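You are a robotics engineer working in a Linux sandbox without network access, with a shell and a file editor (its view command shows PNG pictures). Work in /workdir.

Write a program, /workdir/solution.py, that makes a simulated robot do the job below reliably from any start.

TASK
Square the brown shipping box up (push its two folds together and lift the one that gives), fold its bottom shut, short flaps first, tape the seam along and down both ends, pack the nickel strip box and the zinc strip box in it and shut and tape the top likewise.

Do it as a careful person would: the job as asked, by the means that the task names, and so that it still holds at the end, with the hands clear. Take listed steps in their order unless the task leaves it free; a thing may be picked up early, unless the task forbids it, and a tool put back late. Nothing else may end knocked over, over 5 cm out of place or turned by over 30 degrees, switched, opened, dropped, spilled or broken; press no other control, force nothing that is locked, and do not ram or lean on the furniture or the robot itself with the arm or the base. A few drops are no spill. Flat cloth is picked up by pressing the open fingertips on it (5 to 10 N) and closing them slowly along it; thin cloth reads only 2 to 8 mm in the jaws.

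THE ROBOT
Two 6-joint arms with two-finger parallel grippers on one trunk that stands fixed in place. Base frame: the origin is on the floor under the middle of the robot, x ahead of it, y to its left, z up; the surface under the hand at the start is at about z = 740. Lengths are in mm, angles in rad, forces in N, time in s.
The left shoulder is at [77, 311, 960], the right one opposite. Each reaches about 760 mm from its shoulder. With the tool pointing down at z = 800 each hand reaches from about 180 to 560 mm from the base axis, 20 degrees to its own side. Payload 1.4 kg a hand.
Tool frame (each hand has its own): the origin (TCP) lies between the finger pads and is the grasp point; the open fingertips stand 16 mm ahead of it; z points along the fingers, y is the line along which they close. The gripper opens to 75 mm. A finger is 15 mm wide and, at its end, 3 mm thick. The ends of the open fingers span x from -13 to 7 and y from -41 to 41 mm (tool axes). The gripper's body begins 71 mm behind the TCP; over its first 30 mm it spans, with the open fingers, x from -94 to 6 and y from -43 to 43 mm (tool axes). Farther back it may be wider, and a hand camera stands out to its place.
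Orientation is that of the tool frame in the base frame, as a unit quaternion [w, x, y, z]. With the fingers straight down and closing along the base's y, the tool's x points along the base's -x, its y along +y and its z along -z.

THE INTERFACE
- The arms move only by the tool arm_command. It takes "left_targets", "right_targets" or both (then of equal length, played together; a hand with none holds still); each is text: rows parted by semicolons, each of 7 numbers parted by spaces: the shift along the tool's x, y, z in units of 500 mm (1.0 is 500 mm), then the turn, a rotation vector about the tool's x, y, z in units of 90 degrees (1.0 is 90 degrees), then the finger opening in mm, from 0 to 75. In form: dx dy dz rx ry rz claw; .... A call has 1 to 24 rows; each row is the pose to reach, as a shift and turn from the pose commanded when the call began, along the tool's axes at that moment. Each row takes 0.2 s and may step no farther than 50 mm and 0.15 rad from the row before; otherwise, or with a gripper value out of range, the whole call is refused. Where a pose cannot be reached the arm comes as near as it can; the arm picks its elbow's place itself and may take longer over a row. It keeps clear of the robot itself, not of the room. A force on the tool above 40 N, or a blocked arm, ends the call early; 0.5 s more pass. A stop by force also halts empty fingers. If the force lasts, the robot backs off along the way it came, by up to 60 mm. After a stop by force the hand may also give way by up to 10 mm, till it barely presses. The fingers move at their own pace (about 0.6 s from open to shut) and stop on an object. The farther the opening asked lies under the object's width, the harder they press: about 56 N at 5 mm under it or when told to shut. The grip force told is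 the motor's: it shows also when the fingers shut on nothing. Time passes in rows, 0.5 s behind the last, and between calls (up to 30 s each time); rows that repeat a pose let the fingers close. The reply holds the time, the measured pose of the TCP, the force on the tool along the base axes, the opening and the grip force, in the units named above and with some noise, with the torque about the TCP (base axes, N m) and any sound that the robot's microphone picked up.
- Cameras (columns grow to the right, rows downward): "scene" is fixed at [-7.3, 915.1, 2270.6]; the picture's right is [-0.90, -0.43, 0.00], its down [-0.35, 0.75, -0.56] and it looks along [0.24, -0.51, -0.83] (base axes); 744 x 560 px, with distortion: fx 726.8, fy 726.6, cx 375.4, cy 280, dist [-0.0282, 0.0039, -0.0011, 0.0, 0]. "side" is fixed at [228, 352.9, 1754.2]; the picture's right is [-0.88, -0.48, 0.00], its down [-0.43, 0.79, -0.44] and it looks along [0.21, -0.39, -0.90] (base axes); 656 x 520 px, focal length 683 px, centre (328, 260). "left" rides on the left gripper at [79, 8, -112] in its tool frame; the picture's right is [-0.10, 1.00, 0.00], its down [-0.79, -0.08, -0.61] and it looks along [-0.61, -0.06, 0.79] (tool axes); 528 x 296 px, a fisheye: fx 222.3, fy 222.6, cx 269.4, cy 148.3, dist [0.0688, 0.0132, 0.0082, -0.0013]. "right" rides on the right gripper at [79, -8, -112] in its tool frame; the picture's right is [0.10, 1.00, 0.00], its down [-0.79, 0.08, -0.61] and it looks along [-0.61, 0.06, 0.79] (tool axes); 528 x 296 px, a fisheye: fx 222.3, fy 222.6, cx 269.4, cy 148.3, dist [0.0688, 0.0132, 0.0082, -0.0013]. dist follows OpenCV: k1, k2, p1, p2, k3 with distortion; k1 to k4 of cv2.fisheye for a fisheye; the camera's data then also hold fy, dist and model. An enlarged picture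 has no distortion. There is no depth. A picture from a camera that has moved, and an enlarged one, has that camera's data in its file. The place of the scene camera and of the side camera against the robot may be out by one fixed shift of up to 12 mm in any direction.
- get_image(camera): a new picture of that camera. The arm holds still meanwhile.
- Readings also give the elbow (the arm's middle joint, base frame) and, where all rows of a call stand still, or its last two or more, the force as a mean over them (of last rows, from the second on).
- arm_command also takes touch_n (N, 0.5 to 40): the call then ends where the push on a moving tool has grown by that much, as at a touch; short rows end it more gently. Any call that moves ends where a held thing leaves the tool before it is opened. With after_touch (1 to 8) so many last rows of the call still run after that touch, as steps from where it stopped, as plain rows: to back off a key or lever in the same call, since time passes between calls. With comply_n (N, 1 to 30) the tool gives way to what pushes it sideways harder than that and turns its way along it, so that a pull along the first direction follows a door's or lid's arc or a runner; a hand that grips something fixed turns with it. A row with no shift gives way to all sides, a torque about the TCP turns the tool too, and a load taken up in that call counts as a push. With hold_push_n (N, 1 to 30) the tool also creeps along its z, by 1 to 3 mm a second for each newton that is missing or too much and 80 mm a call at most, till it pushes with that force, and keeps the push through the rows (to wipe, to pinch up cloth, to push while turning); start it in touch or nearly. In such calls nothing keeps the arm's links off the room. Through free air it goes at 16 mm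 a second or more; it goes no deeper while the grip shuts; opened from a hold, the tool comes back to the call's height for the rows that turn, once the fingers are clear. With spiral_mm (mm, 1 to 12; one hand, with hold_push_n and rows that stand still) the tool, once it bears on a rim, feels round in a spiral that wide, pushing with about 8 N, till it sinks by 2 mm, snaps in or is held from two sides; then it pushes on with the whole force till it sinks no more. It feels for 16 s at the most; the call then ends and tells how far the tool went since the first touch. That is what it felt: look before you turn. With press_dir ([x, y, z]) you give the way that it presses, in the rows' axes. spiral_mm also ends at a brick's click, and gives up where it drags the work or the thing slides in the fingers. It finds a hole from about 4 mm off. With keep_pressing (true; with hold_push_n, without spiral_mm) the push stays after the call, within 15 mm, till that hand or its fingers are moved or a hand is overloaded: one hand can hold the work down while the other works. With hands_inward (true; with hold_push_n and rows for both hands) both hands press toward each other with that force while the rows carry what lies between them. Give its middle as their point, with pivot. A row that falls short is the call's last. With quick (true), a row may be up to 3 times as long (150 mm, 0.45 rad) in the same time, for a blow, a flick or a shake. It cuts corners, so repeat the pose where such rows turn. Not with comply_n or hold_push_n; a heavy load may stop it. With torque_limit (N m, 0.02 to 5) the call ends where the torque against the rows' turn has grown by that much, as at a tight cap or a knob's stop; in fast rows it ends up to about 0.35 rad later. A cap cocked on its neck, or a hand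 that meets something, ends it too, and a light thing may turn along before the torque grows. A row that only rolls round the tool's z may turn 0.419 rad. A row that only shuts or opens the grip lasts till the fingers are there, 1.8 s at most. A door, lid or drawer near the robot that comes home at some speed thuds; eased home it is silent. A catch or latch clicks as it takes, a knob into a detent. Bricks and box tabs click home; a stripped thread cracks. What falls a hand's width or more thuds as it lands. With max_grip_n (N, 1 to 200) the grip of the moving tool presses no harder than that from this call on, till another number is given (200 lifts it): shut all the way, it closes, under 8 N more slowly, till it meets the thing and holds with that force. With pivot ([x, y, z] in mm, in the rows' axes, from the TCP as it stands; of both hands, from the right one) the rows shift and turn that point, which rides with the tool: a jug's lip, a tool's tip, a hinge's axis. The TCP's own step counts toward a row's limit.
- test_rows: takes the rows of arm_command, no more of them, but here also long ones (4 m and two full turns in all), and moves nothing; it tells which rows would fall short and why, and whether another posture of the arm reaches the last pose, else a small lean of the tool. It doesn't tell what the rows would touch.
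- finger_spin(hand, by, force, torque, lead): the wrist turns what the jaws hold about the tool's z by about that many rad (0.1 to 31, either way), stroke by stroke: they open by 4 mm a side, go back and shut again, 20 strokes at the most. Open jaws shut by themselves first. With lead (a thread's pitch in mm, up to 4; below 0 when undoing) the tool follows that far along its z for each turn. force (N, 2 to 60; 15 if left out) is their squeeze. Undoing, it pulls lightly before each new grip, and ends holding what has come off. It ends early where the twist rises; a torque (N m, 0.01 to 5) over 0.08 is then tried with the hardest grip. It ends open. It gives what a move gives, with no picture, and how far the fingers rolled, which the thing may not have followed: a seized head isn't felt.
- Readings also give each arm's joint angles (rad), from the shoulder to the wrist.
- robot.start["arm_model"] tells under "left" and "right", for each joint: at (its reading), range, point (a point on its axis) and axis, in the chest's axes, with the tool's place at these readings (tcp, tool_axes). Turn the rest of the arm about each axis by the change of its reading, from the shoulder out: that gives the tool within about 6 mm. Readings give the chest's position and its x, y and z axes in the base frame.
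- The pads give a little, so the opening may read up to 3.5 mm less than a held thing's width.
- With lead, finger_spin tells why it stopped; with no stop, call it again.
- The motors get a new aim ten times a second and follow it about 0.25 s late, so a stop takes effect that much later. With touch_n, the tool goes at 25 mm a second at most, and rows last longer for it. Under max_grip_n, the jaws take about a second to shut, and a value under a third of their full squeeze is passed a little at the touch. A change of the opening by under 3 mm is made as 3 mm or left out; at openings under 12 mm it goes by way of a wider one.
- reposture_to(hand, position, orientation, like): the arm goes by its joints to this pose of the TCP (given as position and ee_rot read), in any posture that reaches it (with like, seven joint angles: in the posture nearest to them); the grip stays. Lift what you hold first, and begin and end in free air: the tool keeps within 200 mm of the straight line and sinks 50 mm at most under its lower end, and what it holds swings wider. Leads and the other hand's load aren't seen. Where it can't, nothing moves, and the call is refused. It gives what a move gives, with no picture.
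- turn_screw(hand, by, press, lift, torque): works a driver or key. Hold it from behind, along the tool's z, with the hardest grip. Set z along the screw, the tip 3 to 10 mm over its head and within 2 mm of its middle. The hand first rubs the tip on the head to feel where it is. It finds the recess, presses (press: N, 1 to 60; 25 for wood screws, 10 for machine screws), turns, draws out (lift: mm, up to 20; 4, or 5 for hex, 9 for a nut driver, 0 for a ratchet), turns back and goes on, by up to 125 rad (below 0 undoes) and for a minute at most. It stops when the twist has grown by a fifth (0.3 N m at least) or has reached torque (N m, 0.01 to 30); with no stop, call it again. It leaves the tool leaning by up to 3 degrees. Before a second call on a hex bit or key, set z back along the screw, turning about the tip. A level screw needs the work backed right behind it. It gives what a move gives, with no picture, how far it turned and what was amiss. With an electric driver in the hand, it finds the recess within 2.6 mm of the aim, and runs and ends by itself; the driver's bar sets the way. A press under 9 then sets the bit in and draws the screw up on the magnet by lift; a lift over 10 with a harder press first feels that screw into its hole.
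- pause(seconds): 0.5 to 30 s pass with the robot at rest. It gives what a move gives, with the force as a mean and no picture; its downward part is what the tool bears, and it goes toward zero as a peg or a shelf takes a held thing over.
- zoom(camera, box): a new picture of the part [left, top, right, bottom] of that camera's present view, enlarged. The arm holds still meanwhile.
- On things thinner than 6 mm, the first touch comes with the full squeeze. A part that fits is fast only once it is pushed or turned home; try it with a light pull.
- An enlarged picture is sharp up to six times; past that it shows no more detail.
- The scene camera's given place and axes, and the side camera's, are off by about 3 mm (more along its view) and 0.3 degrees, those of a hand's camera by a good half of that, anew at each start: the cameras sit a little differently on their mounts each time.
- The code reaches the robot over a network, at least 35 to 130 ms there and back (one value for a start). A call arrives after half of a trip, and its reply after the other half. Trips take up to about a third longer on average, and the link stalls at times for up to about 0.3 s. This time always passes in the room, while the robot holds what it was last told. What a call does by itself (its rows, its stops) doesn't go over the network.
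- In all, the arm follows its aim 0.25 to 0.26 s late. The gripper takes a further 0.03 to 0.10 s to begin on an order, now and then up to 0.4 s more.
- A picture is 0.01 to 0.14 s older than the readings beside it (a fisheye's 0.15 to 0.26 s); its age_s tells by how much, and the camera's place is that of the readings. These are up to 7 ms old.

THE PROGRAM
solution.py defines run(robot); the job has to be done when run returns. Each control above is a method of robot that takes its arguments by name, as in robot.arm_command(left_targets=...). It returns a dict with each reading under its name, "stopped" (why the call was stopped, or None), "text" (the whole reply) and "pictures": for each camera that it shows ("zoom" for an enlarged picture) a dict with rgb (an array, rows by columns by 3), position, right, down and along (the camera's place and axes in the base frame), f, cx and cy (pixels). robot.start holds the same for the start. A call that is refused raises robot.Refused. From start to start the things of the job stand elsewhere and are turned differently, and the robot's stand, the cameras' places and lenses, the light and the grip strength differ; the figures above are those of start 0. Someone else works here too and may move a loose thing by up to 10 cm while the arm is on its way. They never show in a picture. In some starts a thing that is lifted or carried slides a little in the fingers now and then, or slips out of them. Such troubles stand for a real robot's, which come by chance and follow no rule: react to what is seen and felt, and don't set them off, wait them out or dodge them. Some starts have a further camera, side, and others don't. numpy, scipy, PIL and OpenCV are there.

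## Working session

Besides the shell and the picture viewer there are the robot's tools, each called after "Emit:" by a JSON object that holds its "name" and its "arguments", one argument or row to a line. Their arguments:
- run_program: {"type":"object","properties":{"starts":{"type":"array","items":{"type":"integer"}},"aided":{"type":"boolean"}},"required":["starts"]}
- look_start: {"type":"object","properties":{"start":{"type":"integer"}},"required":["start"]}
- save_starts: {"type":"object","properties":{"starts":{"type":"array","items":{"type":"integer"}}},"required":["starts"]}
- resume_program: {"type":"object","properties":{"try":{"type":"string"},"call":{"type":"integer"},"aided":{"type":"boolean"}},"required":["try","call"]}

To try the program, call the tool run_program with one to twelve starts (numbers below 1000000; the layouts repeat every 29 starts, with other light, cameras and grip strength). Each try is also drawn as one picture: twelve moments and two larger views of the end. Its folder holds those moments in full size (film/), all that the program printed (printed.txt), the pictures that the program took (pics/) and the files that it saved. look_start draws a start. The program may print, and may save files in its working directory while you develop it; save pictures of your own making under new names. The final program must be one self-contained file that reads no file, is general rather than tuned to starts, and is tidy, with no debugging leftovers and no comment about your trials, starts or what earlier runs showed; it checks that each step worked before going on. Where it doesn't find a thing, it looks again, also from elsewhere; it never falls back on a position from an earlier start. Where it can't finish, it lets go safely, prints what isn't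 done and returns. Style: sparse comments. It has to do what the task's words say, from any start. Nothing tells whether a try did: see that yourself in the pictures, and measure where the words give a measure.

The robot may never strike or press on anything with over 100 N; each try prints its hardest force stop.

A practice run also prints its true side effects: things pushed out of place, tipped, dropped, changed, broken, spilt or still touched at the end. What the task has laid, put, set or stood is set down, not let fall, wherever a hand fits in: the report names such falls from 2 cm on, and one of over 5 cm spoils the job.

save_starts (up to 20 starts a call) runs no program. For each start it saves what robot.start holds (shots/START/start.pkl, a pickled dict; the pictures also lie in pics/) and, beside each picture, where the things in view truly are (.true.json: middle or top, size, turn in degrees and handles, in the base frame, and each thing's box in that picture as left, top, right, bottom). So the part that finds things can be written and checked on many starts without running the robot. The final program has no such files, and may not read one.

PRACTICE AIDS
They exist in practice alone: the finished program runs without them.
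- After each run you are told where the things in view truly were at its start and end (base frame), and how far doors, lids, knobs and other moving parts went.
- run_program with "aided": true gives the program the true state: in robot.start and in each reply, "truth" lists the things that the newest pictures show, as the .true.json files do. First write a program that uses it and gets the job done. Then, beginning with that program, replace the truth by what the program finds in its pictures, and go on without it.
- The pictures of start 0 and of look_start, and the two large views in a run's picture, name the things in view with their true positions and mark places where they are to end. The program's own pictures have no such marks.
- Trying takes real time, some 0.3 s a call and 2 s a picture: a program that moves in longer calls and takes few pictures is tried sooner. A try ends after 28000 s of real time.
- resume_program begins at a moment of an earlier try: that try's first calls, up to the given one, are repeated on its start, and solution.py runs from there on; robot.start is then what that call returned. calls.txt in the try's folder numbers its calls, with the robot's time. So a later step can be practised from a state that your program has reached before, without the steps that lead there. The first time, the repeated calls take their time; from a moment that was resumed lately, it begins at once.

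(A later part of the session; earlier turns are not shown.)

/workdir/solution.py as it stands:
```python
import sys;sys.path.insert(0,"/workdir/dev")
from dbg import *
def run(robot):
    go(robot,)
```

```bash
cd /workdir && cat src/g_plan.py src/h_hand.py src/i_tape.py
```

```text
# ---------------------------------------------------------------- choosing where to work

MOVABLE = ("arm", "box", *STRIPS)


def lengthwise(x):
    """The same place, with x along the long walls and away from the robot."""
    return vec(x[0], x[1], wrap(x[2], 180))


def crosswise(x):
    """The same place, with x along the short walls and away from the robot."""
    return vec(x[0], x[1], wrap(x[2] - 90, 180))


def sweep(start, end, pivot=(0, 0), count=6):
    """Places from one to another, turning about a pivot; the shift is done before the turn is."""
    a, b = (x[:2] + Rz(x[2])[:2, :2] @ pivot for x in (start, end))
    turns = np.linspace(start[2], end[2], count + 1)
    return [vec(*(a + (b - a) * min(1, 1.5 * i / count) - Rz(turn)[:2, :2] @ pivot), turn) for i, turn in enumerate(turns)]


class Planner(Watcher):
    def room(self, blocks, ignore=MOVABLE):
        others = [b for name, b in self.obstacles.items() if name not in ("table", *ignore)]
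        return distance(corners(blocks), np.vstack(others)).min()

    def support(self, x, half):
        """How far a rectangle at this place keeps inside the table's edges."""
        points = corners(on_table([block((0, 0, 0), (*half, 0))], x))[:, :2]
        return np.r_[points.min(0) - self.bounds[0], self.bounds[1] - points.max(0)].min()

    def short_flap_margins(self, x, end):
        frame, poses = crosswise(x), ((95, -35), (60, 30), (52, 130, 0, 22))
        return [self.room(box_shape(*stands(end, x))) - 15, self.support(x, (102, 72)) + 5,
                *(self.margins(arm, framed(frame, [on_short(arm.side, *p) for p in poses], RIM[end]), MOVABLE) for arm in self.both)]

    def squaring_margins(self, x):
        flat, end = x[:3], vec(x[3], x[4], x[2])
        return [self.room(box_shape("side", flat)) - 10, self.support(flat, (70, 130)), 45 - abs(x[2]), 90 - norm(end - flat) / 2,
                self.support(flat + (0, 200, 0), (1, 1)) + 30,
                self.margins(self.left, framed(flat, [backstop(3), backstop(50)]), ("table", *MOVABLE)),
                self.margins(self.right, framed(flat, [lifter(-251, 3), on_fold(90), on_fold(138)]), ("table", *MOVABLE)),
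                self.margins(self.right, framed(flat, HOOKING[:3]) + raising(flat, end)[::3], MOVABLE),
                *self.short_flap_margins(end + (0, 0, 90), "bottom")]

    def sealing_margins(self, x, end):
        """x: the box's place, the hand's lean on the gun, and how far the tape goes down the ends."""
        grip, last = on_handle(x[3]), CORNER + x[4]
        rolling = [taping(grip, -last, 8), taping(grip, -CORNER), taping(grip, -90), taping(grip, CORNER + 10, 8),
                   *(taping(grip, way, 0, steer) for way in (90, last) for steer in (-2, 2))]
        margins = [self.support(x, (102, 72)) + (5 if end == "bottom" else 35), (x[4] - 32) * 3, 45 - abs(x[3] - 20) * 1.3,
                   self.margins(self.right, framed(x, rolling, RIM[end]), ("table", "gun", *MOVABLE), in_hand(GUN, grip)),
                   self.margins(self.left, framed(x, [holding(-70, -9, 50), holding(0, 50, 0)], RIM[end]), MOVABLE)]
        for arm in self.both:
            goals = [on_long(arm.side, 95, -35), on_long(arm.side, 50, 90)]
            goals += [pinching(arm.side, -8, z, 80) for z in (-82, 35)] if end == "bottom" else []
            margins.append(self.margins(arm, framed(x, goals, RIM[end]), MOVABLE))
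        return margins

    def gun_margins(self, x, lean):
        goal = framed(x, on_handle(lean))
        goals = [goal.but(shift) for shift in (0, -35 * goal.R[:, 2], -75 * goal.R[:, 2], 60 * Z, 120 * Z)]
        return self.margins(self.right, goals, ("table", "gun", *MOVABLE))

    def plan_sites(self):
        near = max(self.bounds[0, 0] + 95, 365)
        x = optimum([(near, y, 0, near - 15, y / 2 - 50) for y in range(-180, 121, 30)], (15, 20, 8, 15, 20), self.squaring_margins)
        self.sites = {"flat": x[:3], "bottom flaps": vec(x[3], x[4], x[2] + 90)}
        self.sites["top flaps"] = optimum([(near - 15, y, 90) for y in range(-120, 81, 40)], (15, 20, 8),
                                          lambda x: self.short_flap_margins(x, "top") + [60 - abs(x[2] - 90) * 2])
        far = min(self.leaflet[0] - 160, 430)
        for end in RIM:
            options = [(far, y, turn, 22 - turn / 2, 38) for y, turn in ((-180, 0), (-140, 0), (-120, 10), (-90, 15), (-60, 20), (0, 20), (60, 23))]
            self.sites[end] = optimum(options, (-15, 20, 6, 6, -3), lambda x: self.sealing_margins(x, end))
        self.sites["landing"] = vec(max(self.bounds[0, 0] + 125, 385), self.sites["bottom"][1] / 2, 0)

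    def work_area(self):
        """Everything that the box and the hands near the table will pass over."""
        flat = self.sites["flat"]
        area = [on_table([block((0, -70, 0), (116, 172, 60))], x) for x in sweep(self.places["box"][:3], flat, (0, -70))]
        area.append(on_table([block((45, 150, 0), (60, 50, 60))], flat))
        return np.vstack(area + [on_table(disc((0, 0, 0), 130, 60), x) for x in map(self.sites.get, ("bottom flaps", "bottom", "landing"))])


# ---------------------------------------------------------------- handling loose things

GAPS = {"gun": (15, 28), "nickel": (32, 63), "zinc": (32, 63), "box": (0.5, 8)}
MASSES = {"gun": vec(0.5, 31.5, 4.5, 29), "nickel": vec(0.15, 0, 0, 18), "zinc": vec(0.15, 0, 0, 18)}  # kg, and where
OFF_CENTRE = -30  # of the grip on a strip box, so that the palm fits between the walls


def holds(arm, name):
    return GAPS[name][0] < arm.gap < GAPS[name][1]


class Handler(Planner):
    gun_home = None

    def attempt(self, step, *arguments, arms=None):
        """Does a step, backing off and beginning it anew when it goes wrong."""
        for _ in range(2):
            try:
                return step(*arguments)
            except Trouble as trouble:
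                self.log("retry", trouble)
                self.recover(*(arms or ()))
        return step(*arguments)

    def recover(self, *arms):
        """Takes the hands off the work and puts back what they hold."""
        for arm in arms or self.both[::-1]:
            if arm.load and not holds(arm, arm.load):
                self.note(arm.load, np.r_[arm.point()[:2], self.places[arm.load][2]])
                arm.unload()
            arm.resync()
            if arm.load:
                self.move({arm: arm.goal.but(30 * Z)}, step=15)
                self.put_down(arm, self.places[arm.load])
                continue
            if arm.goal.gap == 0 and arm.gap > 1:
                self.grip(arm, min(arm.gap + 25, 75))
            if arm.goal.p[2] < 960:
                self.move({arm: arm.goal.but(30 * Z - 35 * arm.goal.R[:, 2])}, step=15)

    def let_go(self):
        for step in (self.recover, self.recover, self.park):
            try:
                step()
            except (Trouble, self.robot.Refused):
                pass

    def check_grip(self, arm, name):
        if not holds(arm, name):
            raise Trouble("the %s is not in the %s hand" % (name, arm.name))

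    def approach(self, arm, name, x, grip, *others):
        """Goes to a grip by way of a last look; returns where the thing lies."""
        self.travel(arm, framed(x, grip.but(-70 * grip.R[:, 2])), hold=2)
        fit = self.fit_loose(name, [self.look(who) for who in (arm, *others)], x)
        if not fit.good or norm(fit.x[:2] - x[:2]) > 12:
            raise Trouble("the %s has been moved" % name)
        self.move({arm: framed(fit.x, [grip.but(-35 * grip.R[:, 2]), grip])}, step=15, hold=2)
        self.log("at", name, arm.lag())
        self.grip(arm, 0)
        self.check_grip(arm, name)
        self.places[name] = fit.x
        return fit.x

    def lift(self, arm, name, grip, height):
        arm.load, arm.grip, arm.mass, arm.held = name, grip, MASSES[name][0], in_hand(LOOSE[name][1], grip)
        arm.mass_at = grip.R.T @ (MASSES[name][1:] - grip.p)
        del self.obstacles[name]
        self.move({arm: arm.goal.but(height * Z)}, step=15, hold=2)
        self.check_grip(arm, name)

    def set_down(self, arm, goal, gap=75):
        self.move({arm: goal.but(20 * Z, gap=0)}, step=12, hold=2)
        self.firm_up(arm)
        self.move({arm: goal.but(-5 * Z, gap=0, force=arm.goal.force)}, step=8, hold=2)
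        self.log("down", arm.lag(), arm.goal.force)
        self.check_grip(arm, arm.load)
        if arm.lag()[2] > 22:
            raise Trouble("the %s does not go down" % arm.load)
        arm.unload()
        self.move({arm: arm.goal.but()})
        self.grip(arm, gap)

    def put_down(self, arm, x):
        name, goal = arm.load, framed(x, arm.grip)
        if name != "gun" or arm.goal.tcp[2] > TABLE + 100:
            self.travel(arm, goal.but((110 if name == "gun" else 55) * Z, gap=0))
        self.set_down(arm, goal)
        self.note(name, x)
        self.move({arm: arm.goal.but(-70 * goal.R[:, 2], force=0 * Z)}, step=15)

    def strip_margins(self, name, x, grip):
        goals = framed(x, [grip.but(-back * grip.R[:, 2]) for back in (0, 35, 70)])
        return np.r_[self.margins(self.left, goals, ("arm", "table", name, "box")[:3 + (self.up == "side")]) + 15,
                     self.margins(self.left, goals, {"arm", *self.obstacles} - {"shelf"})[len(goals):] * 2 - 10]

    def best_turn(self, name, x, *grip):
        return max((self.strip_margins(name, x, on_strip(turn, *grip)).min(), turn) for turn in (0, 180))

    def within_reach(self, name):
        return self.best_turn(name, self.places[name], 0, OFF_CENTRE)[0] > 22

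    def take_strip(self, name, x, pitches=(0,), along=0, rolls=(0,)):
        """Picks a strip box up; returns the hand's pitch on it."""
        def margins(option):
            return [self.strip_margins(name, x, on_strip(*option)), 40 - abs(option[1]) / 2 - abs(option[3]) * 0.8]

        option = best_of(product((0, 180), pitches, [along], rolls), margins)
        self.log("take", name, option, margins(option)[0].min())
        self.approach(self.left, name, x, on_strip(*option))
        self.lift(self.left, name, on_strip(*option[:3]), 50)
        return option[1]

    def stow(self, name, area):
        """Moves a strip box out of an area, to where the left hand can take it from straight above."""
        def room(spot):
            blocks = on_table(STRIP, spot)
            return [distance(corners(blocks), area).min() + 15, self.room(blocks, ("arm", "box", "shelf", name)) - 15,
                    self.support(spot, (50, 26)) + 10]

        pitch = self.take_strip(name, self.find_loose(name), (0, 10, -10, 20, -18, 30), 0, (0, 10, -10, 18, -18))
        spots = [vec(*spot) for spot in product(range(210, 600, 25), np.arange(self.bounds[1, 1] - 40, -60, -25), (0, 90))]
        spots = sorted(spots, key=lambda spot: -worst(room(spot)))[:60]
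        spot = best_of(spots, lambda spot: [*room(spot), self.best_turn(name, spot, pitch)[0], self.best_turn(name, spot, 0, OFF_CENTRE)[0]])
        self.log("stow", name, spot, pitch, room(spot))
        self.left.grip = on_strip(self.best_turn(name, spot, pitch)[1], pitch)
        self.put_down(self.left, spot)

    def clear_table(self):
        area = self.work_area()
        for name in sorted(STRIPS, key=lambda name: -self.places[name][1]):
            if distance(corners(on_table(STRIP, self.places[name])), area).min() < 8 or not self.within_reach(name):
                self.attempt(self.stow, name, area)
                self.park(self.left)

    def grasp_gun(self, x, lean, height):
        arm, grip = self.right, on_handle(lean)
        x = self.approach(arm, "gun", x, grip, "scene")
        self.gun_home = x if self.gun_home is None else self.gun_home
        arm.grip, self.grasp, self.slide, self.seated = grip, grip, np.zeros(6), None
        self.watch_grip()
        self.lift(arm, "gun", grip, height)

    def shift_gun(self, x, place):
        self.grasp_gun(x, best_of(range(-6, 31, 3), lambda lean: [self.gun_margins(p, lean) for p in (x, place)]), 20)
        self.put_down(self.right, place)

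    def take_gun(self, lean):
        """Takes the gun by its handle, after laying it farther out if the hand has no room to lean."""
        def margins(place):
            return [self.gun_margins(place, lean), self.room(on_table(GUN, place), ("gun", "shelf")) + 10,
                    self.support(place, (60, 50)) + 20, 55 - norm(place - x) / 8]

        x = self.find_loose("gun")
        if self.gun_margins(x, lean).min() < 28:
            self.shift_gun(x, best_of([x + (dx, dy, 0) for dx in range(-100, 181, 20) for dy in (-40, 0, 40)], margins))
            x = self.find_loose("gun")
        self.grasp_gun(x, lean, 120)

    def return_gun(self):
        for _ in range(3):
            x = self.find_loose("gun")
            if norm(x[:2] - self.gun_home[:2]) < 25 and abs(wrap(x[2] - self.gun_home[2])) < 12:
                return
            self.shift_gun(x, self.gun_home)
        raise Trouble("the gun is not back in its place")

    def watch_grip(self, closely=False):
        """Sees from the hand's camera how far the gun has slid since it was taken."""
        def fit(turn, *reaches):
            start = self.slide + (0, 0, -0.8 * turn, 0, turn, 0)
            return Fit(lambda x: carried(GUN_NEAR, slid(self.grasp, x), *arm.pose()), start * (abs(turn) > 6), (4, 2, 4, 0.5, 3, 1.2),
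                       [view], "gun", reaches=(*reaches, 4, 3, 2), spacing=2, start=start)

        arm = self.right
        self.check_grip(arm, "gun")
        view = self.look(arm, [arm])
        view.play, view.mount = 0 * view.play, view.eye.mount
        fits = [fit(0)]
        if fits[0].score < 0.8 or closely:
            fits += [fit(turn, 12, 8, 6) for turn in (0, 4, -4, 9, 17)]
        best = max(fits, key=lambda f: f.score + 0.06 * (f is fits[0]) - (f.matched > 200))
        self.seen = best.score, best.x
        if best.score > 0.76 and best.matched > 50:
            self.slide, self.seated = best.x, best.x if self.seated is None else self.seated
            now = slid(self.grasp, self.slide - self.seated)
            if norm(self.grasp.R @ (roller_in(now) - roller_in(arm.grip)) / (10, 10, 8)) > 1:
                arm.grip = now
            if abs(self.slide[4] - self.seated[4]) > 7:
                raise Trouble("the gun has turned in the jaws")


# ---------------------------------------------------------------- taping

PRESS, HOLD = 7.5, 13  # on the gun's roller, and on the flaps beside it


class Taper:
    """One pass of the gun: up the far wall, along the seam and down the near wall."""

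    def __init__(self, job, depth):
        self.job, self.height, self.last = job, RIM[job.up], CORNER + depth
        self.offset, self.side, self.touching = np.zeros(3), 0, False

    def roller(self):
        arm = self.job.right
        return to_local(self.job.places["box"], arm.point(roller_in(arm.grip)), self.height) - self.offset

    def at(self, way, out=0, press=0, **options):
        return taping(self.job.right.grip, way, out, **options).but(force=press * track(way)[1])

    def on_box(self, goal):
        def freedom(goal):
            q, slack = self.job.right.solve(goal)
            return min(3.5 * slack, self.job.right.fold(q), 28)

        turned = [goal.but(self.offset + self.side * Y, R=goal.R @ Ry(-angle)) for angle in np.arange(0, 7, 0.25)]
        return max(framed(self.job.places["box"], turned, self.height), key=freedom)

    def go(self, *goals, **options):
        """Moves the gun, while the left fingertip holds the box against its push."""
        left, right = self.job.both
        goals = [self.on_box(goal) for goal in goals]
        self.job.move({right: goals, left: [left.goal.but(force=-goal.force * (0.6, 0.6, 0) - HOLD * Z) for goal in goals]}, **options)

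    def land(self, way):
        self.job.watch_grip(closely=True)
        self.job.watch_box()
        aimed, self.touching = way, True
        for out, press in ((9, 0), (7, 0), (0, 2), (0, 4.5), (0, PRESS)):
            self.go(self.at(aimed, out, press), step=10)
            aimed += 0.6 * np.clip(way - way_of(self.roller()), -10, 10)
            self.side -= 0.7 * self.roller()[1] * (press == 0)
        self.job.log("land", way, self.roller(), self.side, self.job.probe(self.height), self.job.sounds[-8:])

    def roll(self, stop):
        """Rolls on in short steps, pressing and steering; tells whether tape was heard to come off the roll."""
        job, arm = self.job, self.job.right
        on, normal, tangent = track(stop)
        pull, steer, rips = 0.8, 0, job.sounds.count("rip")
        for i in range(100):
            if i % 6 == 5 or abs(self.roller()[1]) > 8:
                job.watch_grip()
                job.watch_box()
            self.offset = self.offset + 0.6 * normal * ((self.roller() - on) @ normal)
            p = self.roller()
            way = stop + (p - on) @ tangent
            if abs(self.offset @ normal) > 24 or abs(p[1]) > 20:
                raise Trouble("the roller has left the seam")
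            if way >= stop or pull > 3 and way > CORNER + 22:
                job.log("rolled", i, job.sounds.count("rip") - rips, way, job.probe(self.height))
                self.go(self.at(way, 2), hold=0)
                return job.sounds.count("rip") > rips
            self.side, steer = np.clip(self.side - 0.2 * p[1], -10, 10), 0.7 * steer + 0.3 * np.clip(0.7 * p[1], -4, 4)
            here, ahead = (self.at(w, steer=steer).but(force=PRESS * normal + pull * tangent) for w in (way, way + 4))
            arm.goal = self.on_box(here)
            arm.q = arm.solve(arm.goal)[0]
            self.go(ahead, hold=0)
            moved = (self.roller() - p) @ tangent
            pull = np.clip(pull + np.clip((4 - moved) * (0.1 if moved < 4 else 0.2), -2, 0.4), -0.5, 5)
            job.trace(i, way, p[1], job.sounds.count("rip"), pull, self.height, True)
        raise Trouble("the roller does not move on")

    def cut(self, way, slope=40):
        """Tips the gun onto its blade; tells whether the tape was heard to part."""
        self.job.sounds = ""
        for slope in np.arange(slope, slope + 30, 4):
            self.go(self.at(way, 0, 4, slope=slope))
            if "snap" in self.job.sounds:
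                self.job.log("cut", slope)
                return True
        return False

    def run(self):
        """Tells whether the tape went all the way in one piece."""
        job, at, go, last = self.job, self.at, self.go, self.last
        job.travel(job.right, self.on_box(at(-CORNER, 25).but(40 * Z)), hold=2)
        job.watch_grip(closely=True)
        job.watch_box()
        go(at(-CORNER, 15), at(-last, 11), step=12, hold=2)
        job.sounds = ""
        self.land(-last)
        if not self.roll(-CORNER - 16) and "rip" not in job.sounds:
            raise Trouble("the tape does not stick to the box")
        job.sounds = ""
        go(*(at(way, 13) for way in (-CORNER, -112, -99, -88)), step=10, hold=2)
        self.land(-88)
        aside = [holding(-70, -9, 0), holding(-70, 0, 25), holding(-50, 50, 25), holding(0, 50, 15), holding(0, 50, 0, HOLD)]
        job.move({job.left: framed(job.places["box"], aside, self.height)}, step=15)
        if not self.roll(82):
            raise Trouble("no tape comes off the roll")
        go(*(at(way, 9) for way in (90, 99, 112, CORNER, CORNER + 15)), step=10, hold=2)
        self.land(CORNER + 15)
        whole = "snap" not in job.sounds
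        whole &= self.roll(last)
        self.cut(last)
        self.touching = False
        go(at(last, 12, slope=52), at(CORNER, 15, slope=55), at(CORNER, 0, slope=55).but(70 * Z), step=12)
        return whole

    def give_up(self):
        """Takes the gun off the box from where it is."""
        arm = self.job.right
        if holds(arm, "gun") and self.touching:
            normal = Rz(self.job.places["box"][2]) @ track(way_of(self.roller()))[1]
            arm.resync()
            self.job.move({arm: [arm.goal.but(-15 * normal), arm.goal.but(-15 * normal + 70 * Z)]}, step=12)
```

```bash
cd /workdir && cat src/j_job.py; cat dev/dbg.py; cat tools/s.sh tools/f.sh
```

```text
# ---------------------------------------------------------------- the job

SPRUNG = 78, 52  # the angles to which folded short and long flaps spring back


def apart(a, b):
    return norm(a[:2] - b[:2]), abs(wrap(a[2] - b[2], 180))


class Job(Handler):
    def __init__(self, robot):
        super().__init__(robot)
        self.taped, self.patched, self.packed, self.aimed, self.tried = set(), set(), False, None, Counter()

    def meet(self, goals):
        """Brings the hands to where a step on the box begins, and sees that the box is still there."""
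        for arm, goal in goals.items():
            self.travel(arm, goal, hold=2)
        self.confirm_box(*self.both)

    def drag(self, x):
        """Slides and turns the flat box to its site under two fingertips."""
        site = self.sites["flat"]
        self.clear_table()
        places = sweep(x[:3], vec(*site[:2], x[2] + np.clip(wrap(site[2] - x[2]), -100, 100)), (0, -70))

        def way(arm, slant, lean, pitch):
            spot = Rz(slant - (places[0][2] + places[-1][2]) / 2) @ Y * 100 * arm.side + (0, -70, 7)
            return [Goal(from_local(place, spot), Rx(-arm.side * lean) @ Ry(-pitch) @ DOWN, 0, -4 * Z) for place in places]

        def margins(arm, *option):
            return np.r_[self.margins(arm, way(arm, *option)[::3], ("arm", "table", "box")), 35 - abs(option[0]) / 4]

        slants = {slant: {arm: best_of(product([slant], (15, 30), (0, 15, 30)), lambda o: margins(arm, *o)) for arm in self.both}
                  for slant in (0, 20, -20)}
        choice = best_of(slants.values(), lambda options: [margins(arm, *options[arm]) for arm in self.both])
        ways = {arm: way(arm, *choice[arm]) for arm in self.both}
        self.log("drag", list(choice.values()), [margins(arm, *choice[arm]).min() for arm in self.both])
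        self.meet({arm: goals[0].but(60 * Z, force=0 * Z) for arm, goals in ways.items()})
        self.expect(lies(places[-1]), lies(places[-1], 15))
        self.move({arm: [goals[0].but(force=0 * Z), goals[0]] for arm, goals in ways.items()}, step=15, hold=2)
        self.move(ways, step=12, hold=2)
        self.firm_up(*self.both)
        self.log("dragged", *[arm.lag() for arm in self.both], *[arm.goal.force for arm in self.both])
        self.move({arm: [arm.goal.but(force=0 * Z), arm.goal.but(60 * Z, force=0 * Z)] for arm in self.both})

    def open_box(self, x):
        """Pushes the two folds together, lifts the one that gives, and takes the wall past upright to spring back square."""
        left, right = self.both

        def go(a=None, b=None, **options):
            self.move({arm: framed(x, goals) for arm, goals in ((left, a), (right, b)) if goals}, **options)

        def check(most):
            lags = [Rz(-x[2]) @ arm.lag() for arm in self.both]
            self.log("  lags", *lags)
            if lags[0][1] < -most or lags[0][2] > 10 or lags[1][1] > most or lags[1][2] < -most:
                raise Trouble("a fingertip has slipped off its fold")

        self.sites["flat"], shear = x[:3], x[3]
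        self.clear_table()
        start = lifter(-251, 3, 0) if shear < 7 else rising_wall(shear).but(vec(0, -22, -6), force=0 * Z)
        self.meet({left: framed(x, backstop(50)), right: framed(x, start.but(47 * Z))})
        self.expect(*(lies(x, angle) for angle in (90, FLAT, 18, 40, 65)))
        go(backstop(3, 0, 2), start.but(force=-2 * Z * (shear < 7)), step=15, hold=2)
        if shear < 7:
            floor = to_local(x, right.point(start.at))[2]
            go(b=[lifter(-249, floor + 5, 0), lifter(-216, floor + 4, 0)], step=5)
            fold = to_local(x, right.point(start.at))[1]
            x, shear = np.r_[from_local(x, (fold + 235) * Y)[:2], x[2]], 13
            self.log("fold", floor, fold, to_local(x, left.point(left.goal.at)))
            go(b=lifter(-241, 16, 0))
            self.grip(right, 7)
            go(b=lifter(-237, 5, force=(0, 0, -2)), step=5, hold=2)
            stop = to_local(x, left.goal.p)[1] - 111
            go(backstop(3, 6, 4).but(stop * Y), lifter(-235, 5, force=(0, 8, -2)))
            check(16)
            go(backstop(3, 8, 5).but(stop * Y), lifter(-235, 33, force=(0, 8, 0)), step=5, hold=2)
            check(18)
            go(backstop(3, 18, 5).but(stop * Y), lifter(-235, 33, force=(0, 18, -1.8)), hold=2)
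            check(20)
        stop = to_local(x, left.goal.p)[1] - 111
        for angles in np.array_split(np.linspace(shear, 90, 24)[1:], 5):
            go([backstop(3, max(wall_push(a), 3), 5).but(stop * Y) for a in angles], [rising_wall(a) for a in angles], step=10, hold=0)
            check(45)
        go([backstop(3).but(stop * Y), backstop(38).but(30 * Y), backstop(133).but(130 * Y)])
        go(b=on_fold(90, 4), hold=2)
        go(b=[on_fold(a, 4) if a < 112 else on_fold(a, 0, 132) for a in range(95, 141, 5)], hold=3)
        self.wait(5)
        go(b=[*(on_fold(a) for a in range(135, 109, -5)), on_fold(100, 0, 160), on_fold(90, 0, 190)])

    def trim_square(self, x):
        """Rocks the box by its upper fold until it stands square."""
        goal = 90 + np.clip((90 - x[3]) * 1.2, -25, 25)
        self.meet({self.right: framed(x, on_fold(x[3], 0, 175))})
        self.expect(lies(x, 90), lies(x, x[3]))
        self.move({self.right: framed(x, [on_fold(x[3], 0, 150), on_fold(x[3], 4)])}, step=8, hold=2)
        self.move({self.right: framed(x, [on_fold(a, 4) for a in np.linspace(x[3], goal, 6)])}, step=8, hold=4)
        self.move({self.right: framed(x, [on_fold((goal + 90) / 2, 0, 150), on_fold(90, 0, 190)])}, step=8)

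    def stand_up(self, x):
        arm, site = self.right, self.sites["bottom flaps"]
        self.meet({arm: framed(x, HOOKING[0])})
        self.expect(stands("bottom", site), lies(x, 90))
        self.move({arm: framed(x, HOOKING[1:3])}, step=15)
        self.move({arm: framed(x, HOOKING[3:])}, step=10)
        self.grip(arm, 0)
        self.check_grip(arm, "box")
        *carry, down, away = raising(x[:3], crosswise(site))
        self.move({arm: carry}, step=20)
        self.move({arm: down}, step=5, hold=2)
        self.grip(arm, 40)
        self.move({arm: away})

    def shift_box(self, site, x):
        """Takes the standing box by a long flap and turns it to a site."""
        def way(option):
            arm, side, facing_, turn, pitch = option
            grip = Goal((0, 72 * side, 25), Rz(facing_) @ Ry(-pitch) @ DOWN, 50, at=(0, 0, 0))
            return [framed(place, grip, RIM[self.up]) for place in sweep(x[:3], vec(site[0], site[1], turn))]

        def margins(option):
            goals = way(option)
            return [self.margins(option[0], goals[::2] + [goals[0].but(70 * Z), goals[-1].but(70 * Z)], MOVABLE),
                    60 - abs(option[3] - x[2]) / 4 - abs(option[4]) / 2]

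        if self.aimed is not None and np.less(apart(x, self.aimed), (15, 5)).all():
            site = site[:3] + np.r_[self.aimed[:2] - x[:2], wrap(self.aimed[2] - x[2], 180)] * 0.6
        self.aimed, nearest = site[:3], x[2] + wrap(site[2] - x[2], 180)
        turns = {nearest, nearest - 180 * np.sign(nearest - x[2])} if abs(nearest - x[2]) > 60 else {nearest}
        option = best_of(product(self.both, (-1, 1), (0, 180), turns, (0, 15, 30, -12)), margins)
        self.log("shift", option[0].name, option[1:], np.min(margins(option)[0]))
        arm, goals = option[0], way(option)
        self.meet({arm: goals[0].but(70 * Z)})
        self.expect((self.up, np.r_[site[:2], option[3], x[3:]]), (self.up, x))
        self.move({arm: goals[0]}, step=20, hold=2)
        self.grip(arm, 0)
        self.check_grip(arm, "box")
        self.move({arm: [goal.but(10 * Z, gap=0) for goal in goals] + [goals[-1].but(-Z, gap=0)]}, step=15, hold=2)
        self.grip(arm, 40)
        self.move({arm: arm.goal.but(70 * Z)})

    def press_flaps(self, x, frame, on, poses, **options):
        """Leads a fingertip of each hand through poses on its flap, pressing only from where that flap stands."""
        def way(arm):
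            least = flap_angle(x, Rz(frame[2]) @ Y * arm.side) - 10
            return [on(arm.side, radius, angle, force * (angle > least), *rest) for radius, angle, force, *rest in poses]

        self.move({arm: framed(frame, way(arm), RIM[self.up]) for arm in self.both}, **options)

    def fold_short(self, x):
        """Bends both short flaps far in, so that they spring back no farther than to nearly shut."""
        frame = crosswise(x)
        go = partial(self.press_flaps, x, frame, on_short)
        self.meet({arm: framed(frame, on_short(arm.side, 95, -35), RIM[self.up]) for arm in self.both})
        self.expect(*((self.up, np.r_[x[:5], a, x[6], b]) for a, b in product((SPRUNG[0], 0), repeat=2)))
        go([(66, -25, 0), (62, -10, 0)], step=15)
        go([(60, 0, 0), (60, 15, 2), (60, 30, 3), (60, 45, 3.5), (60, 60, 4)], step=8)
        go([(56, 75, 4, 30), (56, 90, 4, 30), (52, 105, 5, 22), (52, 123, 5, 22), (52, 140, 5, 22)], step=8)
        self.log("short", *[to_local(frame, arm.point(), RIM[self.up]) for arm in self.both])
        self.wait(60)
        go([(52, angle, 0, 25) for angle in (120, 100, 80, 60, 30)] + [(100, 0, 0, 25)], step=15)

    def fold_long(self, x):
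        """Shuts the long flaps and leaves the left fingertip holding both."""
        left, right = self.both
        frame, height, start = lengthwise(x), RIM[self.up], max(min(x[4], x[6]), 0)
        go = partial(self.press_flaps, x, frame, on_long)

        def tips():
            return vec(*(to_local(frame, arm.point(), height)[1] for arm in self.both))

        self.meet({arm: framed(frame, on_long(arm.side, 95, min(start, 60) - 35), height) for arm in self.both})
        self.expect(*(stands(self.up, x, SPRUNG[0], angle) for angle in (90, SPRUNG[1], 20)))
        go([(68, start - 25, 0), (64, start - 10, 0)], step=15)
        if start < 20:
            go([(62, 0, 0), (62, 15, 5), (62, 22, 7)], step=6, hold=3)
            self.log("long", tips())
            if np.ptp(tips()) > 104:  # the long flaps have met the short ones, which give way slowly
                go([(60, 20, 12)], step=6, hold=3)
                for i in range(60):
                    if np.ptp(tips()) < 90:
                        break
                    self.wait(4)
                self.log("waited", i * 4, tips())
        go([pose for pose in ((60, 35, 7), (58, 45, 7), (55, 60, 6), (52, 75, 6)) if pose[1] > start] + [(50, 90, 7)], step=6)
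        self.wait(30 if start < 20 else 3)
        self.log("shut", *[to_local(frame, arm.point(), height) for arm in self.both])
        if max(arm.point()[2] for arm in self.both) > height + 15:
            raise Trouble("the long flaps do not go down")
        x = np.r_[from_local(frame, tips().mean() * Y)[:2], frame[2]]
        self.move({left: framed(x, [on_long(1, 54, 70), on_long(1, 54, 45), holding(-70, 10, 62), holding(-70, -9, 52)], height)}, step=15)
        self.move({left: framed(x, [holding(-70, -9, 30), holding(-70, -9, 10, 4), holding(-70, -9, 0, 9)], height)}, step=8, hold=2)
        self.move({left: left.goal.but(force=-HOLD * Z), right: [right.goal.but(force=0 * Z), framed(x, on_long(-1, 70, 45), height)]}, step=15)
        self.note_box(*stands(self.up, x, 90, 90))
        self.log("held", to_local(x, left.point(), height))

    def seal(self, x):
        left, right = self.both
        lean, depth = self.sites[self.up][3:]
        self.fold_long(x)
        self.attempt(self.take_gun, lean, arms=[right])
        taper = Taper(self, depth)
        try:
            whole = taper.run()
        except Trouble:
            taper.give_up()
            raise
        self.log("whole", whole)
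        if whole or self.up in self.patched:
            self.taped.add(self.up)
        self.patched.add(self.up)
        self.move({left: [left.goal.but(force=0 * Z), left.goal.but(50 * Z, force=0 * Z)]})
        self.put_down(right, self.places["gun"])

    def turn_over(self, x):
        """Lifts the box between two fingertips low on its walls, so that it swings over, and sets it down."""
        x, site, below = lengthwise(x), self.sites["landing"], 84
        start, half, bias = RIM["bottom"] + 2 - below, 73, np.zeros(3)

        def goals(place, z, out=0, squeeze=9):
            return {arm: framed(place, pinching(arm.side, -8, 0, half + out, squeeze), z).but(bias * arm.side) for arm in self.both}

        def span():
            return norm(self.left.point(self.left.goal.at) - self.right.point(self.right.goal.at))

        self.meet(goals(x, start + 110, 45, 0))
        self.expect(stands("top", site), *self.expected)
        self.move(goals(x, start, 25, 0), step=20)
        self.move(goals(x, start, 5, 0), step=10)
        self.move(goals(x, start, -5, 0), step=4)
        self.move(goals(x, start, -5), hold=2)
        half = span() / 2
        x = np.r_[x[:2] + np.mean([arm.lag() @ Rz(x[2])[:, 1] for arm in self.both]) * Rz(x[2])[:2, 1], x[2]]
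        self.log("pinch", half, x)
        radius, over, middle = np.hypot(110, below), site - (52, 0, 0), (x[0], site[1], site[2])
        way = [(*x, start), (*middle, start), (*middle, 935), (*over, 935), (*over, TABLE + radius * cos(20))]
        way += [(*(over + radius * (sin(a) - sin(20)) * X), TABLE - 2 + radius * cos(a)) for a in (35, 45, 52.6)]
        for a, b in zip(np.array(way), np.array(way[1:])):
            count = pieces(norm(b - a) / 16)
            for *place, z in np.linspace(a, b, count + 1)[1:]:
                self.move(goals(place, z), step=8, turn=0.07, hold=0)
                uneven, across = (self.left.lag() - self.right.lag()) / 2 + bias, Rz(place[2])[:, 1]
                bias = np.clip(bias - 0.6 * (uneven - across * (uneven @ across)), -25, 25)
                if span() < 2 * half - 15:
                    raise Trouble("the box has slipped from the fingers")
            self.log("swing", b, span() - 2 * half, bias)
        self.move(goals(place, z, 0, 0), step=5)
        self.move(goals(place, z, 25, 0), step=5)
        self.move(goals(place, z + 130, 50, 0))

    def pack(self, x):
        """Sets the next strip box down across the box's floor."""
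        def way(turn):
            goal = framed(place, on_strip(turn, 0, OFF_CENTRE), TABLE + 2 * CARD).but(gap=0)
            return [self.eased(arm, goal.but(lift * Z)) for lift in range(175, 50, -20)] + [goal]

        def margins(goals):
            return [self.margins(arm, goals[::3] + goals[-1:], ("table", *MOVABLE)), 40 + 100 * (goals[0].R[2, 2] ** 2 - 1)]

        arm, x = self.left, lengthwise(x)
        inside = self.contents(x)
        missing = [name for name in STRIPS if name not in inside]
        self.packed = not missing
        if self.packed:
            return
        name, along = missing[0], -33 if sum(inside.values()) > 0 else 33
        place = np.r_[from_local(x, along * X)[:2], x[2]]
        *goals, goal = best_of(map(way, (90, -90)), margins)
        self.log("pack", name, margins(goals + [goal]), goal.R[:, 0])
        self.find_loose(name)
        if not self.within_reach(name):
            self.stow(name, self.obstacles["box"])
            self.find_loose(name)
        self.take_strip(name, self.places[name], along=OFF_CENTRE)
        self.meet({arm: goals[0]})
        self.check_grip(arm, name)
        self.firm_up(arm)
        self.move({arm: [g.but(force=arm.goal.force) for g in goals]}, step=15)
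        self.set_down(arm, goal, gap=60)
        self.move({arm: [g.but(gap=60) for g in goals[::-1]]}, step=15)

    def at_site(self, x, name, margins):
        """Whether the work meant for the named site can be done where the box is."""
        site = self.sites[name]
        here = np.r_[x[:2], x[2] if self.up == "side" else site[2] + wrap(x[2] - site[2], 180), site[3:]]
        self.log("site", name, site, worst(margins(here)), worst(margins(site)))
        self.tried[name] += 1
        return worst(margins(here)) > min(worst(margins(site)) - 4, 14) - 3 * max(self.tried[name] - 2, 0) ** 2 and apart(here, site)[0] < 45

    def next_step(self, x):
        """What is to be done next, going by how the box stands."""
        up = self.up
        if up == "side":
            if x[3] < 25 and not self.at_site(x, "flat", lambda x: self.squaring_margins(np.r_[x, self.sites["bottom flaps"][:2]])):
                return self.drag,
            return (self.open_box if x[3] < 70 else self.trim_square if abs(x[3] - 90) > 2.5 else self.stand_up),
        if up in self.taped and min(x[4], x[6]) > 64:
            return (self.turn_over,) if up == "bottom" else None
        self.taped.discard(up)
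        if up == "top" and not self.packed:
            return self.pack,
        if max(x[4], x[6]) > 25:
            return self.seal,
        step, name, margins = self.seal, up, self.sealing_margins
        if min(x[5], x[7]) < 55:
            step, name, margins = self.fold_short, up + " flaps", self.short_flap_margins
        return (step,) if self.at_site(x, name, partial(margins, end=up)) else (self.shift_box, self.sites[name])

    def work(self):
        troubles = 0
        while troubles < 12:
            try:
                x = self.find_box()
                step = self.next_step(x)
                if step is None:
                    return
                self.tried[step[0], self.up] += 1
                if self.tried[step[0], self.up] > (5 if step[0] == self.seal else 10):
                    break
                self.log("STEP", step[0].__name__, self.up)
                step[0](*step[1:], x)
            except Trouble as trouble:
                troubles += 1
                self.log("TROUBLE", trouble)
                self.attempt(self.recover)
        raise Trouble("a step keeps failing")

    def unfinished(self):
        steps = {"squaring the box up": self.up != "side", "shutting and taping the bottom": "bottom" in self.taped,
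                 "packing the strip boxes": self.packed, "shutting and taping the top": "top" in self.taped}
        return [step for step, done in steps.items() if not done] or ["putting the gun back"]


def run(robot):
    job = Job(robot)
    try:
        job.attempt(job.survey)
        job.plan_sites()
        job.work()
        job.attempt(job.return_gun)
        job.park()
        print("The box is packed and taped.")
    except (Trouble, robot.Refused) as trouble:
        print("Not done: %s (%s)." % (", ".join(job.unfinished()), trouble))
        job.let_go()
import sys,os,pickle,glob,json,time
sys.path.insert(0,'/workdir/dev')
from prog import *
import prog
np.set_printoptions(precision=2,suppress=True,linewidth=170)
def ii(v): return '('+','.join('%.0f'%a for a in np.ravel(v))+')'
def ff(v): return '('+','.join('%.1f'%a for a in np.ravel(v))+')'
def rgbof(v):
    g=1/np.maximum(np.exp(v.chroma).max(2),1)*v.light
    return np.clip(np.dstack([np.exp(v.chroma[...,1])*g,g,np.exp(v.chroma[...,0])*g])*1.25,0,255).astype(np.uint8)
def draw(v,blocks=None,colour='card',s=1,text=''):
    im=rgbof(v);im[~v.clear]=im[~v.clear]//2+np.uint8([50,0,0]);im=cv2.resize(im,None,fx=s,fy=s,interpolation=cv2.INTER_CUBIC)
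    if blocks is not None:
        _,_,px,n=v.outline(blocks,9);o,sh=edge_offsets(v.depth(colour),px,n,3)
        for p,e,k in zip(px,o,sh): cv2.circle(im,tuple(np.int32(np.clip((p+.5)*s-.5,-1e4,1e4)*8)),8,(0,255,0) if abs(e)<2 else (0,0,255) if k else (255,255,0),-1,cv2.LINE_AA,3)
    cv2.putText(im,text,(4,14),0,.5,(0,255,255));return im
def sheet(ims,cols=3,path='/workdir/view/b.png',w=528,h=296):
    ims=[cv2.resize(i,(int(i.shape[1]*h/i.shape[0]),h),interpolation=cv2.INTER_AREA) for i in ims];ims=[np.pad(i[:,:w],((0,0),(0,max(0,w-i.shape[1])),(0,0))) for i in ims]
    ims+=[ims[0]*0]*(-len(ims)%cols);cv2.imwrite(path,np.vstack([np.hstack(ims[i:i+cols]) for i in range(0,len(ims),cols)]))
def things(s):
    T={}
    for f in glob.glob('/workdir/shots/%d/pics/*.true.json'%s): T.update({t['name'].replace('brown shipping ',''):t for t in json.load(open(f))['things']})
    return T
DRY=bool(os.environ.get('DRY'))
def quiet():
    if not DRY: sys.stdout=open('log.txt','w',buffering=1)
def armstr(a):
    return '%s%s e%s g%.0f'%(a.name[0].upper(),ii(a.point(a.goal.at)),ii(a.lag()),a.gap)
def fmt(a):
    if isinstance(a,(float,np.floating)): return '%.2f'%a if abs(a)<3 else '%.1f'%a
    if isinstance(a,np.ndarray): return ff(a)
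    if isinstance(a,(list,tuple)): return '['+' '.join(map(fmt,a))+']'
    return str(a)
Base=getattr(prog,'Job',Watcher)
class Dev(Base):
    n=0;verbose=False
    def __init__(s,robot):
        s.truth={};s.took(robot.start);super().__init__(robot)
    def took(s,r):
        for t in r.get('truth',[]): s.truth[t['name'].replace('brown shipping ','')]=t
    def call(s,control,**k):
        s.n+=1;r=super().call(control,**k);s.took(r)
        if control=='arm_command' and not DRY:
            with open('dev.txt','a') as f:
                for a,part in s.rows.items():
                    n=k[a.name+'_targets'].count(';')+1
                    if r['stopped']: n=min(n,int(re.findall(r'row (\d+)',r['stopped'])[0]))
                    p,R,_=part[n-1];p1,R1=a.chain.pose(a.joints);d=norm(p-p1)
                    if d>35 or r['stopped']: print(s.n,a.name,'%.0f %.1f'%(d,deg(norm(rotvec(R@R1.T)))),ii(p-p1),ff(deg(a.chain.solve(p,R)[0]-a.joints)),ii(deg(a.joints)),'step %.0f'%norm(p-a.sent[0]),n,'STOP' if r['stopped'] and a.name in r['stopped'] else '',file=f)
        if control=='get_image': s.pics={**getattr(s,'pics',{}),**r['pictures']}
        if r.get('heard') not in(None,'','rip') or r.get('stopped'): print(s.n,'**',r.get('heard') or '',r.get('stopped') or '')
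        for k_,v in r.items():
            if 'reach' in k_:
                a=s.left if k_.startswith('left') else s.right;Q=[a.chain.solve(p,R)[0]+a.error[:6] for p,R,_ in s.rows.get(a,[])[-4:]]
                print(s.n,'** reach',a.name,str(v)[:100],[(ii(deg(q)),int(a.fold(q)),int(distance(a.body(q,22),np.array(s.obstacles['shelf'])).min())) for q in Q[-2:]])
        return r
    def send(s,rows):
        s.rows=rows;super().send(rows);s.rows={}
    def log(s,*a): print(s.n,*map(fmt,a))
    def move(s,paths,**k):
        for a,p in paths.items():
            for g in([p] if isinstance(p,Goal) else p):
                sl=a.solve(g)[1]
                if sl<-1: print('  ! slack %.0f'%sl,a.name,ii(g.p),ii(deg(a.solve(g)[0])));break
        super().move(paths,**k)
        if s.verbose: print(s.n,*[armstr(a) for a in paths])
    def save(s,name):
        if DRY: return
        d={k:v for k,v in s.__dict__.items() if k not in('robot','pics','rows')};pickle.dump(d,open('ck_%s.pkl'%name,'wb'));print('CK',name)
def restore(robot,run,name):
    j=Dev.__new__(Dev);j.__dict__=pickle.load(open(glob.glob('/workdir/runs/%s*/ck_%s.pkl'%(run,name))[0],'rb'));j.robot=robot
    j.__dict__.setdefault('aimed',None);j.__dict__.setdefault('tried',Counter())
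    if DRY: robot.attach(j)
    return j
def tbox(s):
    T=s.truth;g=lambda n:('%.0f'%T['box '+n]['now']) if 'box '+n in T and 'now' in T['box '+n] else '-'
    b=T.get('box',{})
    return 'T front%s yaw %s tilt %s shear %s B %s T %s'%(ii(b.get('centre',[])),b.get('yaw'),b.get('tilt'),g('left wall'),'/'.join(g(k+' bottom flap') for k in('left','right','front','back')),'/'.join(g(k+' top flap') for k in('left','right','front','back')))
class Stop(Exception): pass
def _fb(s):
    if s.n>getattr(s,'n0',-1): s.save('%d'%s.n)
    try: return Base.find_box(s)
    finally: print('    ',tbox(s))
def _fit(s,up,x,views):
    f=Base.fit_box(s,up,x,views)
    if not DRY and f.score>getattr(s,'bestfit',{}).get(s.n,0):
        s.bestfit={s.n:f.score};sheet([draw(v,f.blocks,text='%d %.2f'%(s.n,f.score)) for v in views],3,'fit_%04d.jpg'%s.n)
    return f
def _ns(s,x):
    st=Base.next_step(s,x)
    if st and UNTIL and (st[0].__name__+' '+s.up).startswith(UNTIL[0]): raise Stop
    return st
UNTIL=[]
Dev.find_box=_fb;Dev.fit_box=_fit;Dev.next_step=_ns
def trueroller(s):
    from scipy.optimize import least_squares
    g=s.truth['red tape gun'];C=vec(*g['centre']);H=vec(*g['handles'][0])-C;G0=s.right.pose()[1]@s.right.grip.R.T
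    def res(w):
        G=rot(w)@G0;y=rad(g['yaw'])
        return np.r_[G@vec(-94,-17,0)-H,100*(G[2,2]-cos(g['tilt'])),100*(G[1,0]*np.cos(y)-G[0,0]*np.sin(y)),2*w]
    w=least_squares(res,np.zeros(3)).x;G=rot(w)@G0
    return C+G@vec(141.5,-50.5,0),G,deg(G0.T@w)
def trueclosed(s):
    t=s.truth['box'];u=Rz(t['yaw'])@X;v=np.cross(Z,u);c=vec(*t['centre'])
    k=np.sign(v@(vec(*s.truth['box back wall']['centre'])-c));c=c+72*k*v;return vec(c[0],c[1],wrap(t['yaw'],180))

def go(robot,run=None,ck=None,until=None):
    quiet();j=restore(robot,run,ck) if run else Dev(robot);UNTIL[:]=[until] if until else [];j.n0=j.n
    try:
        if not run: j.attempt(j.survey);j.plan_sites();print({k:ii(v) for k,v in j.sites.items()})
        j.work();j.attempt(j.return_gun);j.park();print('DONE',tbox(j))
    except Stop: print('STOPPED')
    except Trouble as e: print('FAILED',e,tbox(j));j.save('fail');j.let_go()
    except Exception:
        import traceback;print('FAILED CRASH',traceback.format_exc()[-900:]);j.save('fail')
    return j
def _probe(s,height):
    if 'box' not in s.truth: return ''
    P,G,w=trueroller(s);b=trueclosed(s);x=s.places['box'];t=to_local(b,P,height);r=to_local(x,s.right.point(roller_in(s.right.grip)),height);r0=to_local(x,s.right.point(roller_in(s.grasp)),height)
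    return 'true%s err%s raw%s box%s seen %.1f %s'%(ii(t),ii(r-t),ii(r0-t),ii(b-x[:3]),s.seen[0],ff(s.seen[1][[0,2,4,5]]))
Dev.probe=_probe
def _trace(s,i,way,y,press,pull,height,rip):
    s.tr=(s.tr if i%6 else [])+['%.0f/%.0f'%(way,y)]
    if i%6==5: print(s.n,*s.tr,'P%d/%.1f'%(press,pull),s.probe(height))
Dev.trace=_trace
def _wg(s,**k):
    try: Base.watch_grip(s,**k)
    except Trouble:
        if 'red tape gun' in s.truth and holds(s.right,'gun'): print('  grip',s.seen[0],ff(s.seen[1]),'true roller err',ii(s.right.point(roller_in(s.grasp))-trueroller(s)[0]),ii(s.right.point(roller_in(s.right.grip))-trueroller(s)[0]))
        raise
Dev.watch_grip=_wg
def _wb(s):
    Base.watch_box(s)
    try:
        pics={k:{**p,'rgb':cv2.imencode('.png',p['rgb'])[1]} for k,p in s.pics.items() if k in('right','scene')}
        d={k:v for k,v in s.__dict__.items() if k not in('robot','pics','rows')};pickle.dump((d,pics),open('w_%04d.pkl'%s.n,'wb'))
    except Exception as e: print('dump',e)
Dev.watch_box=_wb
#!/bin/bash
# one-paragraph summary per start
cd /workdir; n=${RUN:-$(ls -d runs/*/ | sort -V | tail -1 | sed 's#runs/##; s/_.*//')}
for d in $(ls -d runs/${n}_* | sort -V); do echo -n "== $d: "; grep -E "whole False|STEP|TROUBLE|retry|FAILED|DONE|STOPPED|\*\* .*(stopped|thud|reach)" $d/log.txt | sed -E 's/^([0-9]+) STEP ([a-z_]+) (.).*/\1:\2/; s/ T front.*//; s/the commanded pose is now the measured one//; s/(reach [a-z]+).*: (the arm[^;]*).*/\1 \2/' | grep -v "\*\* .*stopped" | sed -E "s,a move was stopped: stopped in ,,; s,shift_box,sh,; s,fold_short,fs,; s,open_box,open,; s,stand_up,up,; s,turn_over,over," | cut -c1-${W:-110} | head -${N:-45} | tr '\n' '|'; echo; done
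f () 
{ 
    awk -v a=$2 -v b=$3 '{n=$1+0; if(n>0)c=n} c>=a&&c<=b' runs/$1/log.txt | grep -vE "${4:-^CK}" | sed 's/\.0\b//g; s/-0\b/0/g' | cut -c1-${W:-170}
}
f "$@"
```

```bash
cd /workdir && mkdir -p old/c13 && cp src/*.py old/c13/ && cp dev/prog.py solution.py && RUN=099 tools/s.sh
```

```text
== runs/099_start58: 49:drag|81:open|111:up|129:fs|147:sh|163:seal|326:over|375:pack|405:pack|435:pack|444:sh|460:fs|478:sh|494:sh|510:seal|DONE|
== runs/099_start59: 49:drag|101:drag|133:open|163:up|182:fs|200:sh|224 TROUBLE the box was not found as it should be|231:sh|247:seal|429:over|477:pack|507:pack|540:pack|549:sh|565:fs|583:sh|599:sh|615:seal|791 retry the gun does not go down|FAILED the gun does not go down|
== runs/099_start60: 49:drag|98:open|146:up|164:fs|182:sh|198:sh|214:seal|382:over|431:pack|461:pack|492:pack|501:sh|517:fs|535:sh|551:sh|567:seal|DONE|
== runs/099_start62: 49:drag|100:open|130:up|148:fs|166:sh|182:sh|198:seal|385:over|432:pack|462:pack|495:pack|504:sh|520:fs|538:sh|554:sh|570:sh|586:seal|703 TROUBLE the tape does not stick to the box|721:seal|759 TROUBLE the tape does not stick to the box|778:seal|834 TROUBLE the tape does not stick to the box|853:seal|914 TROUBLE the tape does not stick to the box|933:seal|973 TROUBLE the tape does not stick to the box|FAILED a step keeps failing|
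== runs/099_start64: 49:drag|98:open|128:up|146:fs|164:sh|180:seal|355:over|404:pack|434:pack|464:pack|473:sh|489:fs|507:sh|523:sh|539:seal|DONE|
== runs/099_start65: 49:drag|99:open|129:up|147:fs|165:sh|181:seal|352:over|401:pack|431:pack|461:pack|470:sh|486:fs|504:sh|520:sh|536:seal|576 TROUBLE the gun has turned in the jaws|594:seal|633 TROUBLE the roller has left the seam|651:seal|689 TROUBLE the roller has left the seam|706:seal|733 retry row 1 (right hand): the force on the tool passed its limit at 40 N (the readings are from after the |764 TROUBLE the roller has left the seam|768 retry row 7 (right hand): the held thing left the tool; |779:seal|787 TROUBLE the long flaps do not go down|FAILED a step keeps failing|
== runs/099_start66: 49:drag|57 retry row 6 (left hand): the held thing left the tool; |109:open|139:up|158:fs|176:sh|193:sh|209:sh|221 ** reach right row 9 (row 9: joint 4 at its end (1 is at the shoulder); short by 10.0 mm and 0.052 rad) [(|228:seal|413:over|462:pack|493:pack|524:pack|533:sh|549:fs|567:sh|583:sh|599:seal|824 retry the gun is not back in its place|873 retry the gun is not back in its place|FAILED the gun is not back in its place|
== runs/099_start67: 49:drag|98:drag|114:drag|130:open|160:up|178:fs|196:sh|213:seal|392:over|440:pack|470:pack|501:pack|510:sh|526:fs|544:sh|560:sh|576:seal|DONE|
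== runs/099_start68: 49:drag|98:open|146:drag|179:open|232:drag|241 retry the nickel was not found|250 retry the nickel was not found|259 TROUBLE the nickel was not found|266:drag|275 retry the nickel was not found|284 retry the nickel was not found|293 TROUBLE the nickel was not found|300:drag|309 retry the nickel was not found|318 retry the nickel was not found|327 TROUBLE the nickel was not found|334:drag|343 retry the nickel was not found|352 retry the nickel was not found|361 TROUBLE the nickel was not found|368:drag|377 retry the nickel was not found|386 retry the nickel was not found|395 TROUBLE the nickel was not found|402:drag|411 retry the nickel was not found|420 retry the nickel was not found|429 TROUBLE the nickel was not found|436:drag|445 retry the nickel was not found|454 retry the nickel was not found|463 TROUBLE the nickel was not found|470:drag|479 retry the nickel was not found|488 retry the nickel was not found|497 TROUBLE the nickel was not found|FAILED a step keeps failing|
== runs/099_start69: 49:drag|99:open|145:up|163:fs|181:sh|197:seal|364:over|413:pack|444:pack|474:pack|483:sh|500:fs|518:sh|526 ** reach right the arm can't take that pose from this posture|536:sh|552:seal|DONE|
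== runs/099_start71: 49:drag|97:open|127:up|145:fs|163:sh|179:seal|357:over|407:pack|440:pack|470:pack|479:sh|495:fs|513:sh|530:sh|546:seal|DONE|
== runs/099_start72: 49:drag|98:open|128:up|153 TROUBLE the box was not found as it should be|167 TROUBLE the box was not found as it should be|181 TROUBLE the box was not found as it should be|195 TROUBLE the box was not found as it should be|209 TROUBLE the box was not found as it should be|223 TROUBLE the box was not found as it should be|237 TROUBLE the box was not found as it should be|251 TROUBLE the box was not found as it should be|265 TROUBLE the box was not found as it should be|279 TROUBLE the box was not found as it should be|293 TROUBLE the box was not found as it should be|300:fs|325 TROUBLE the box was not found as it should be|FAILED a step keeps failing|
```

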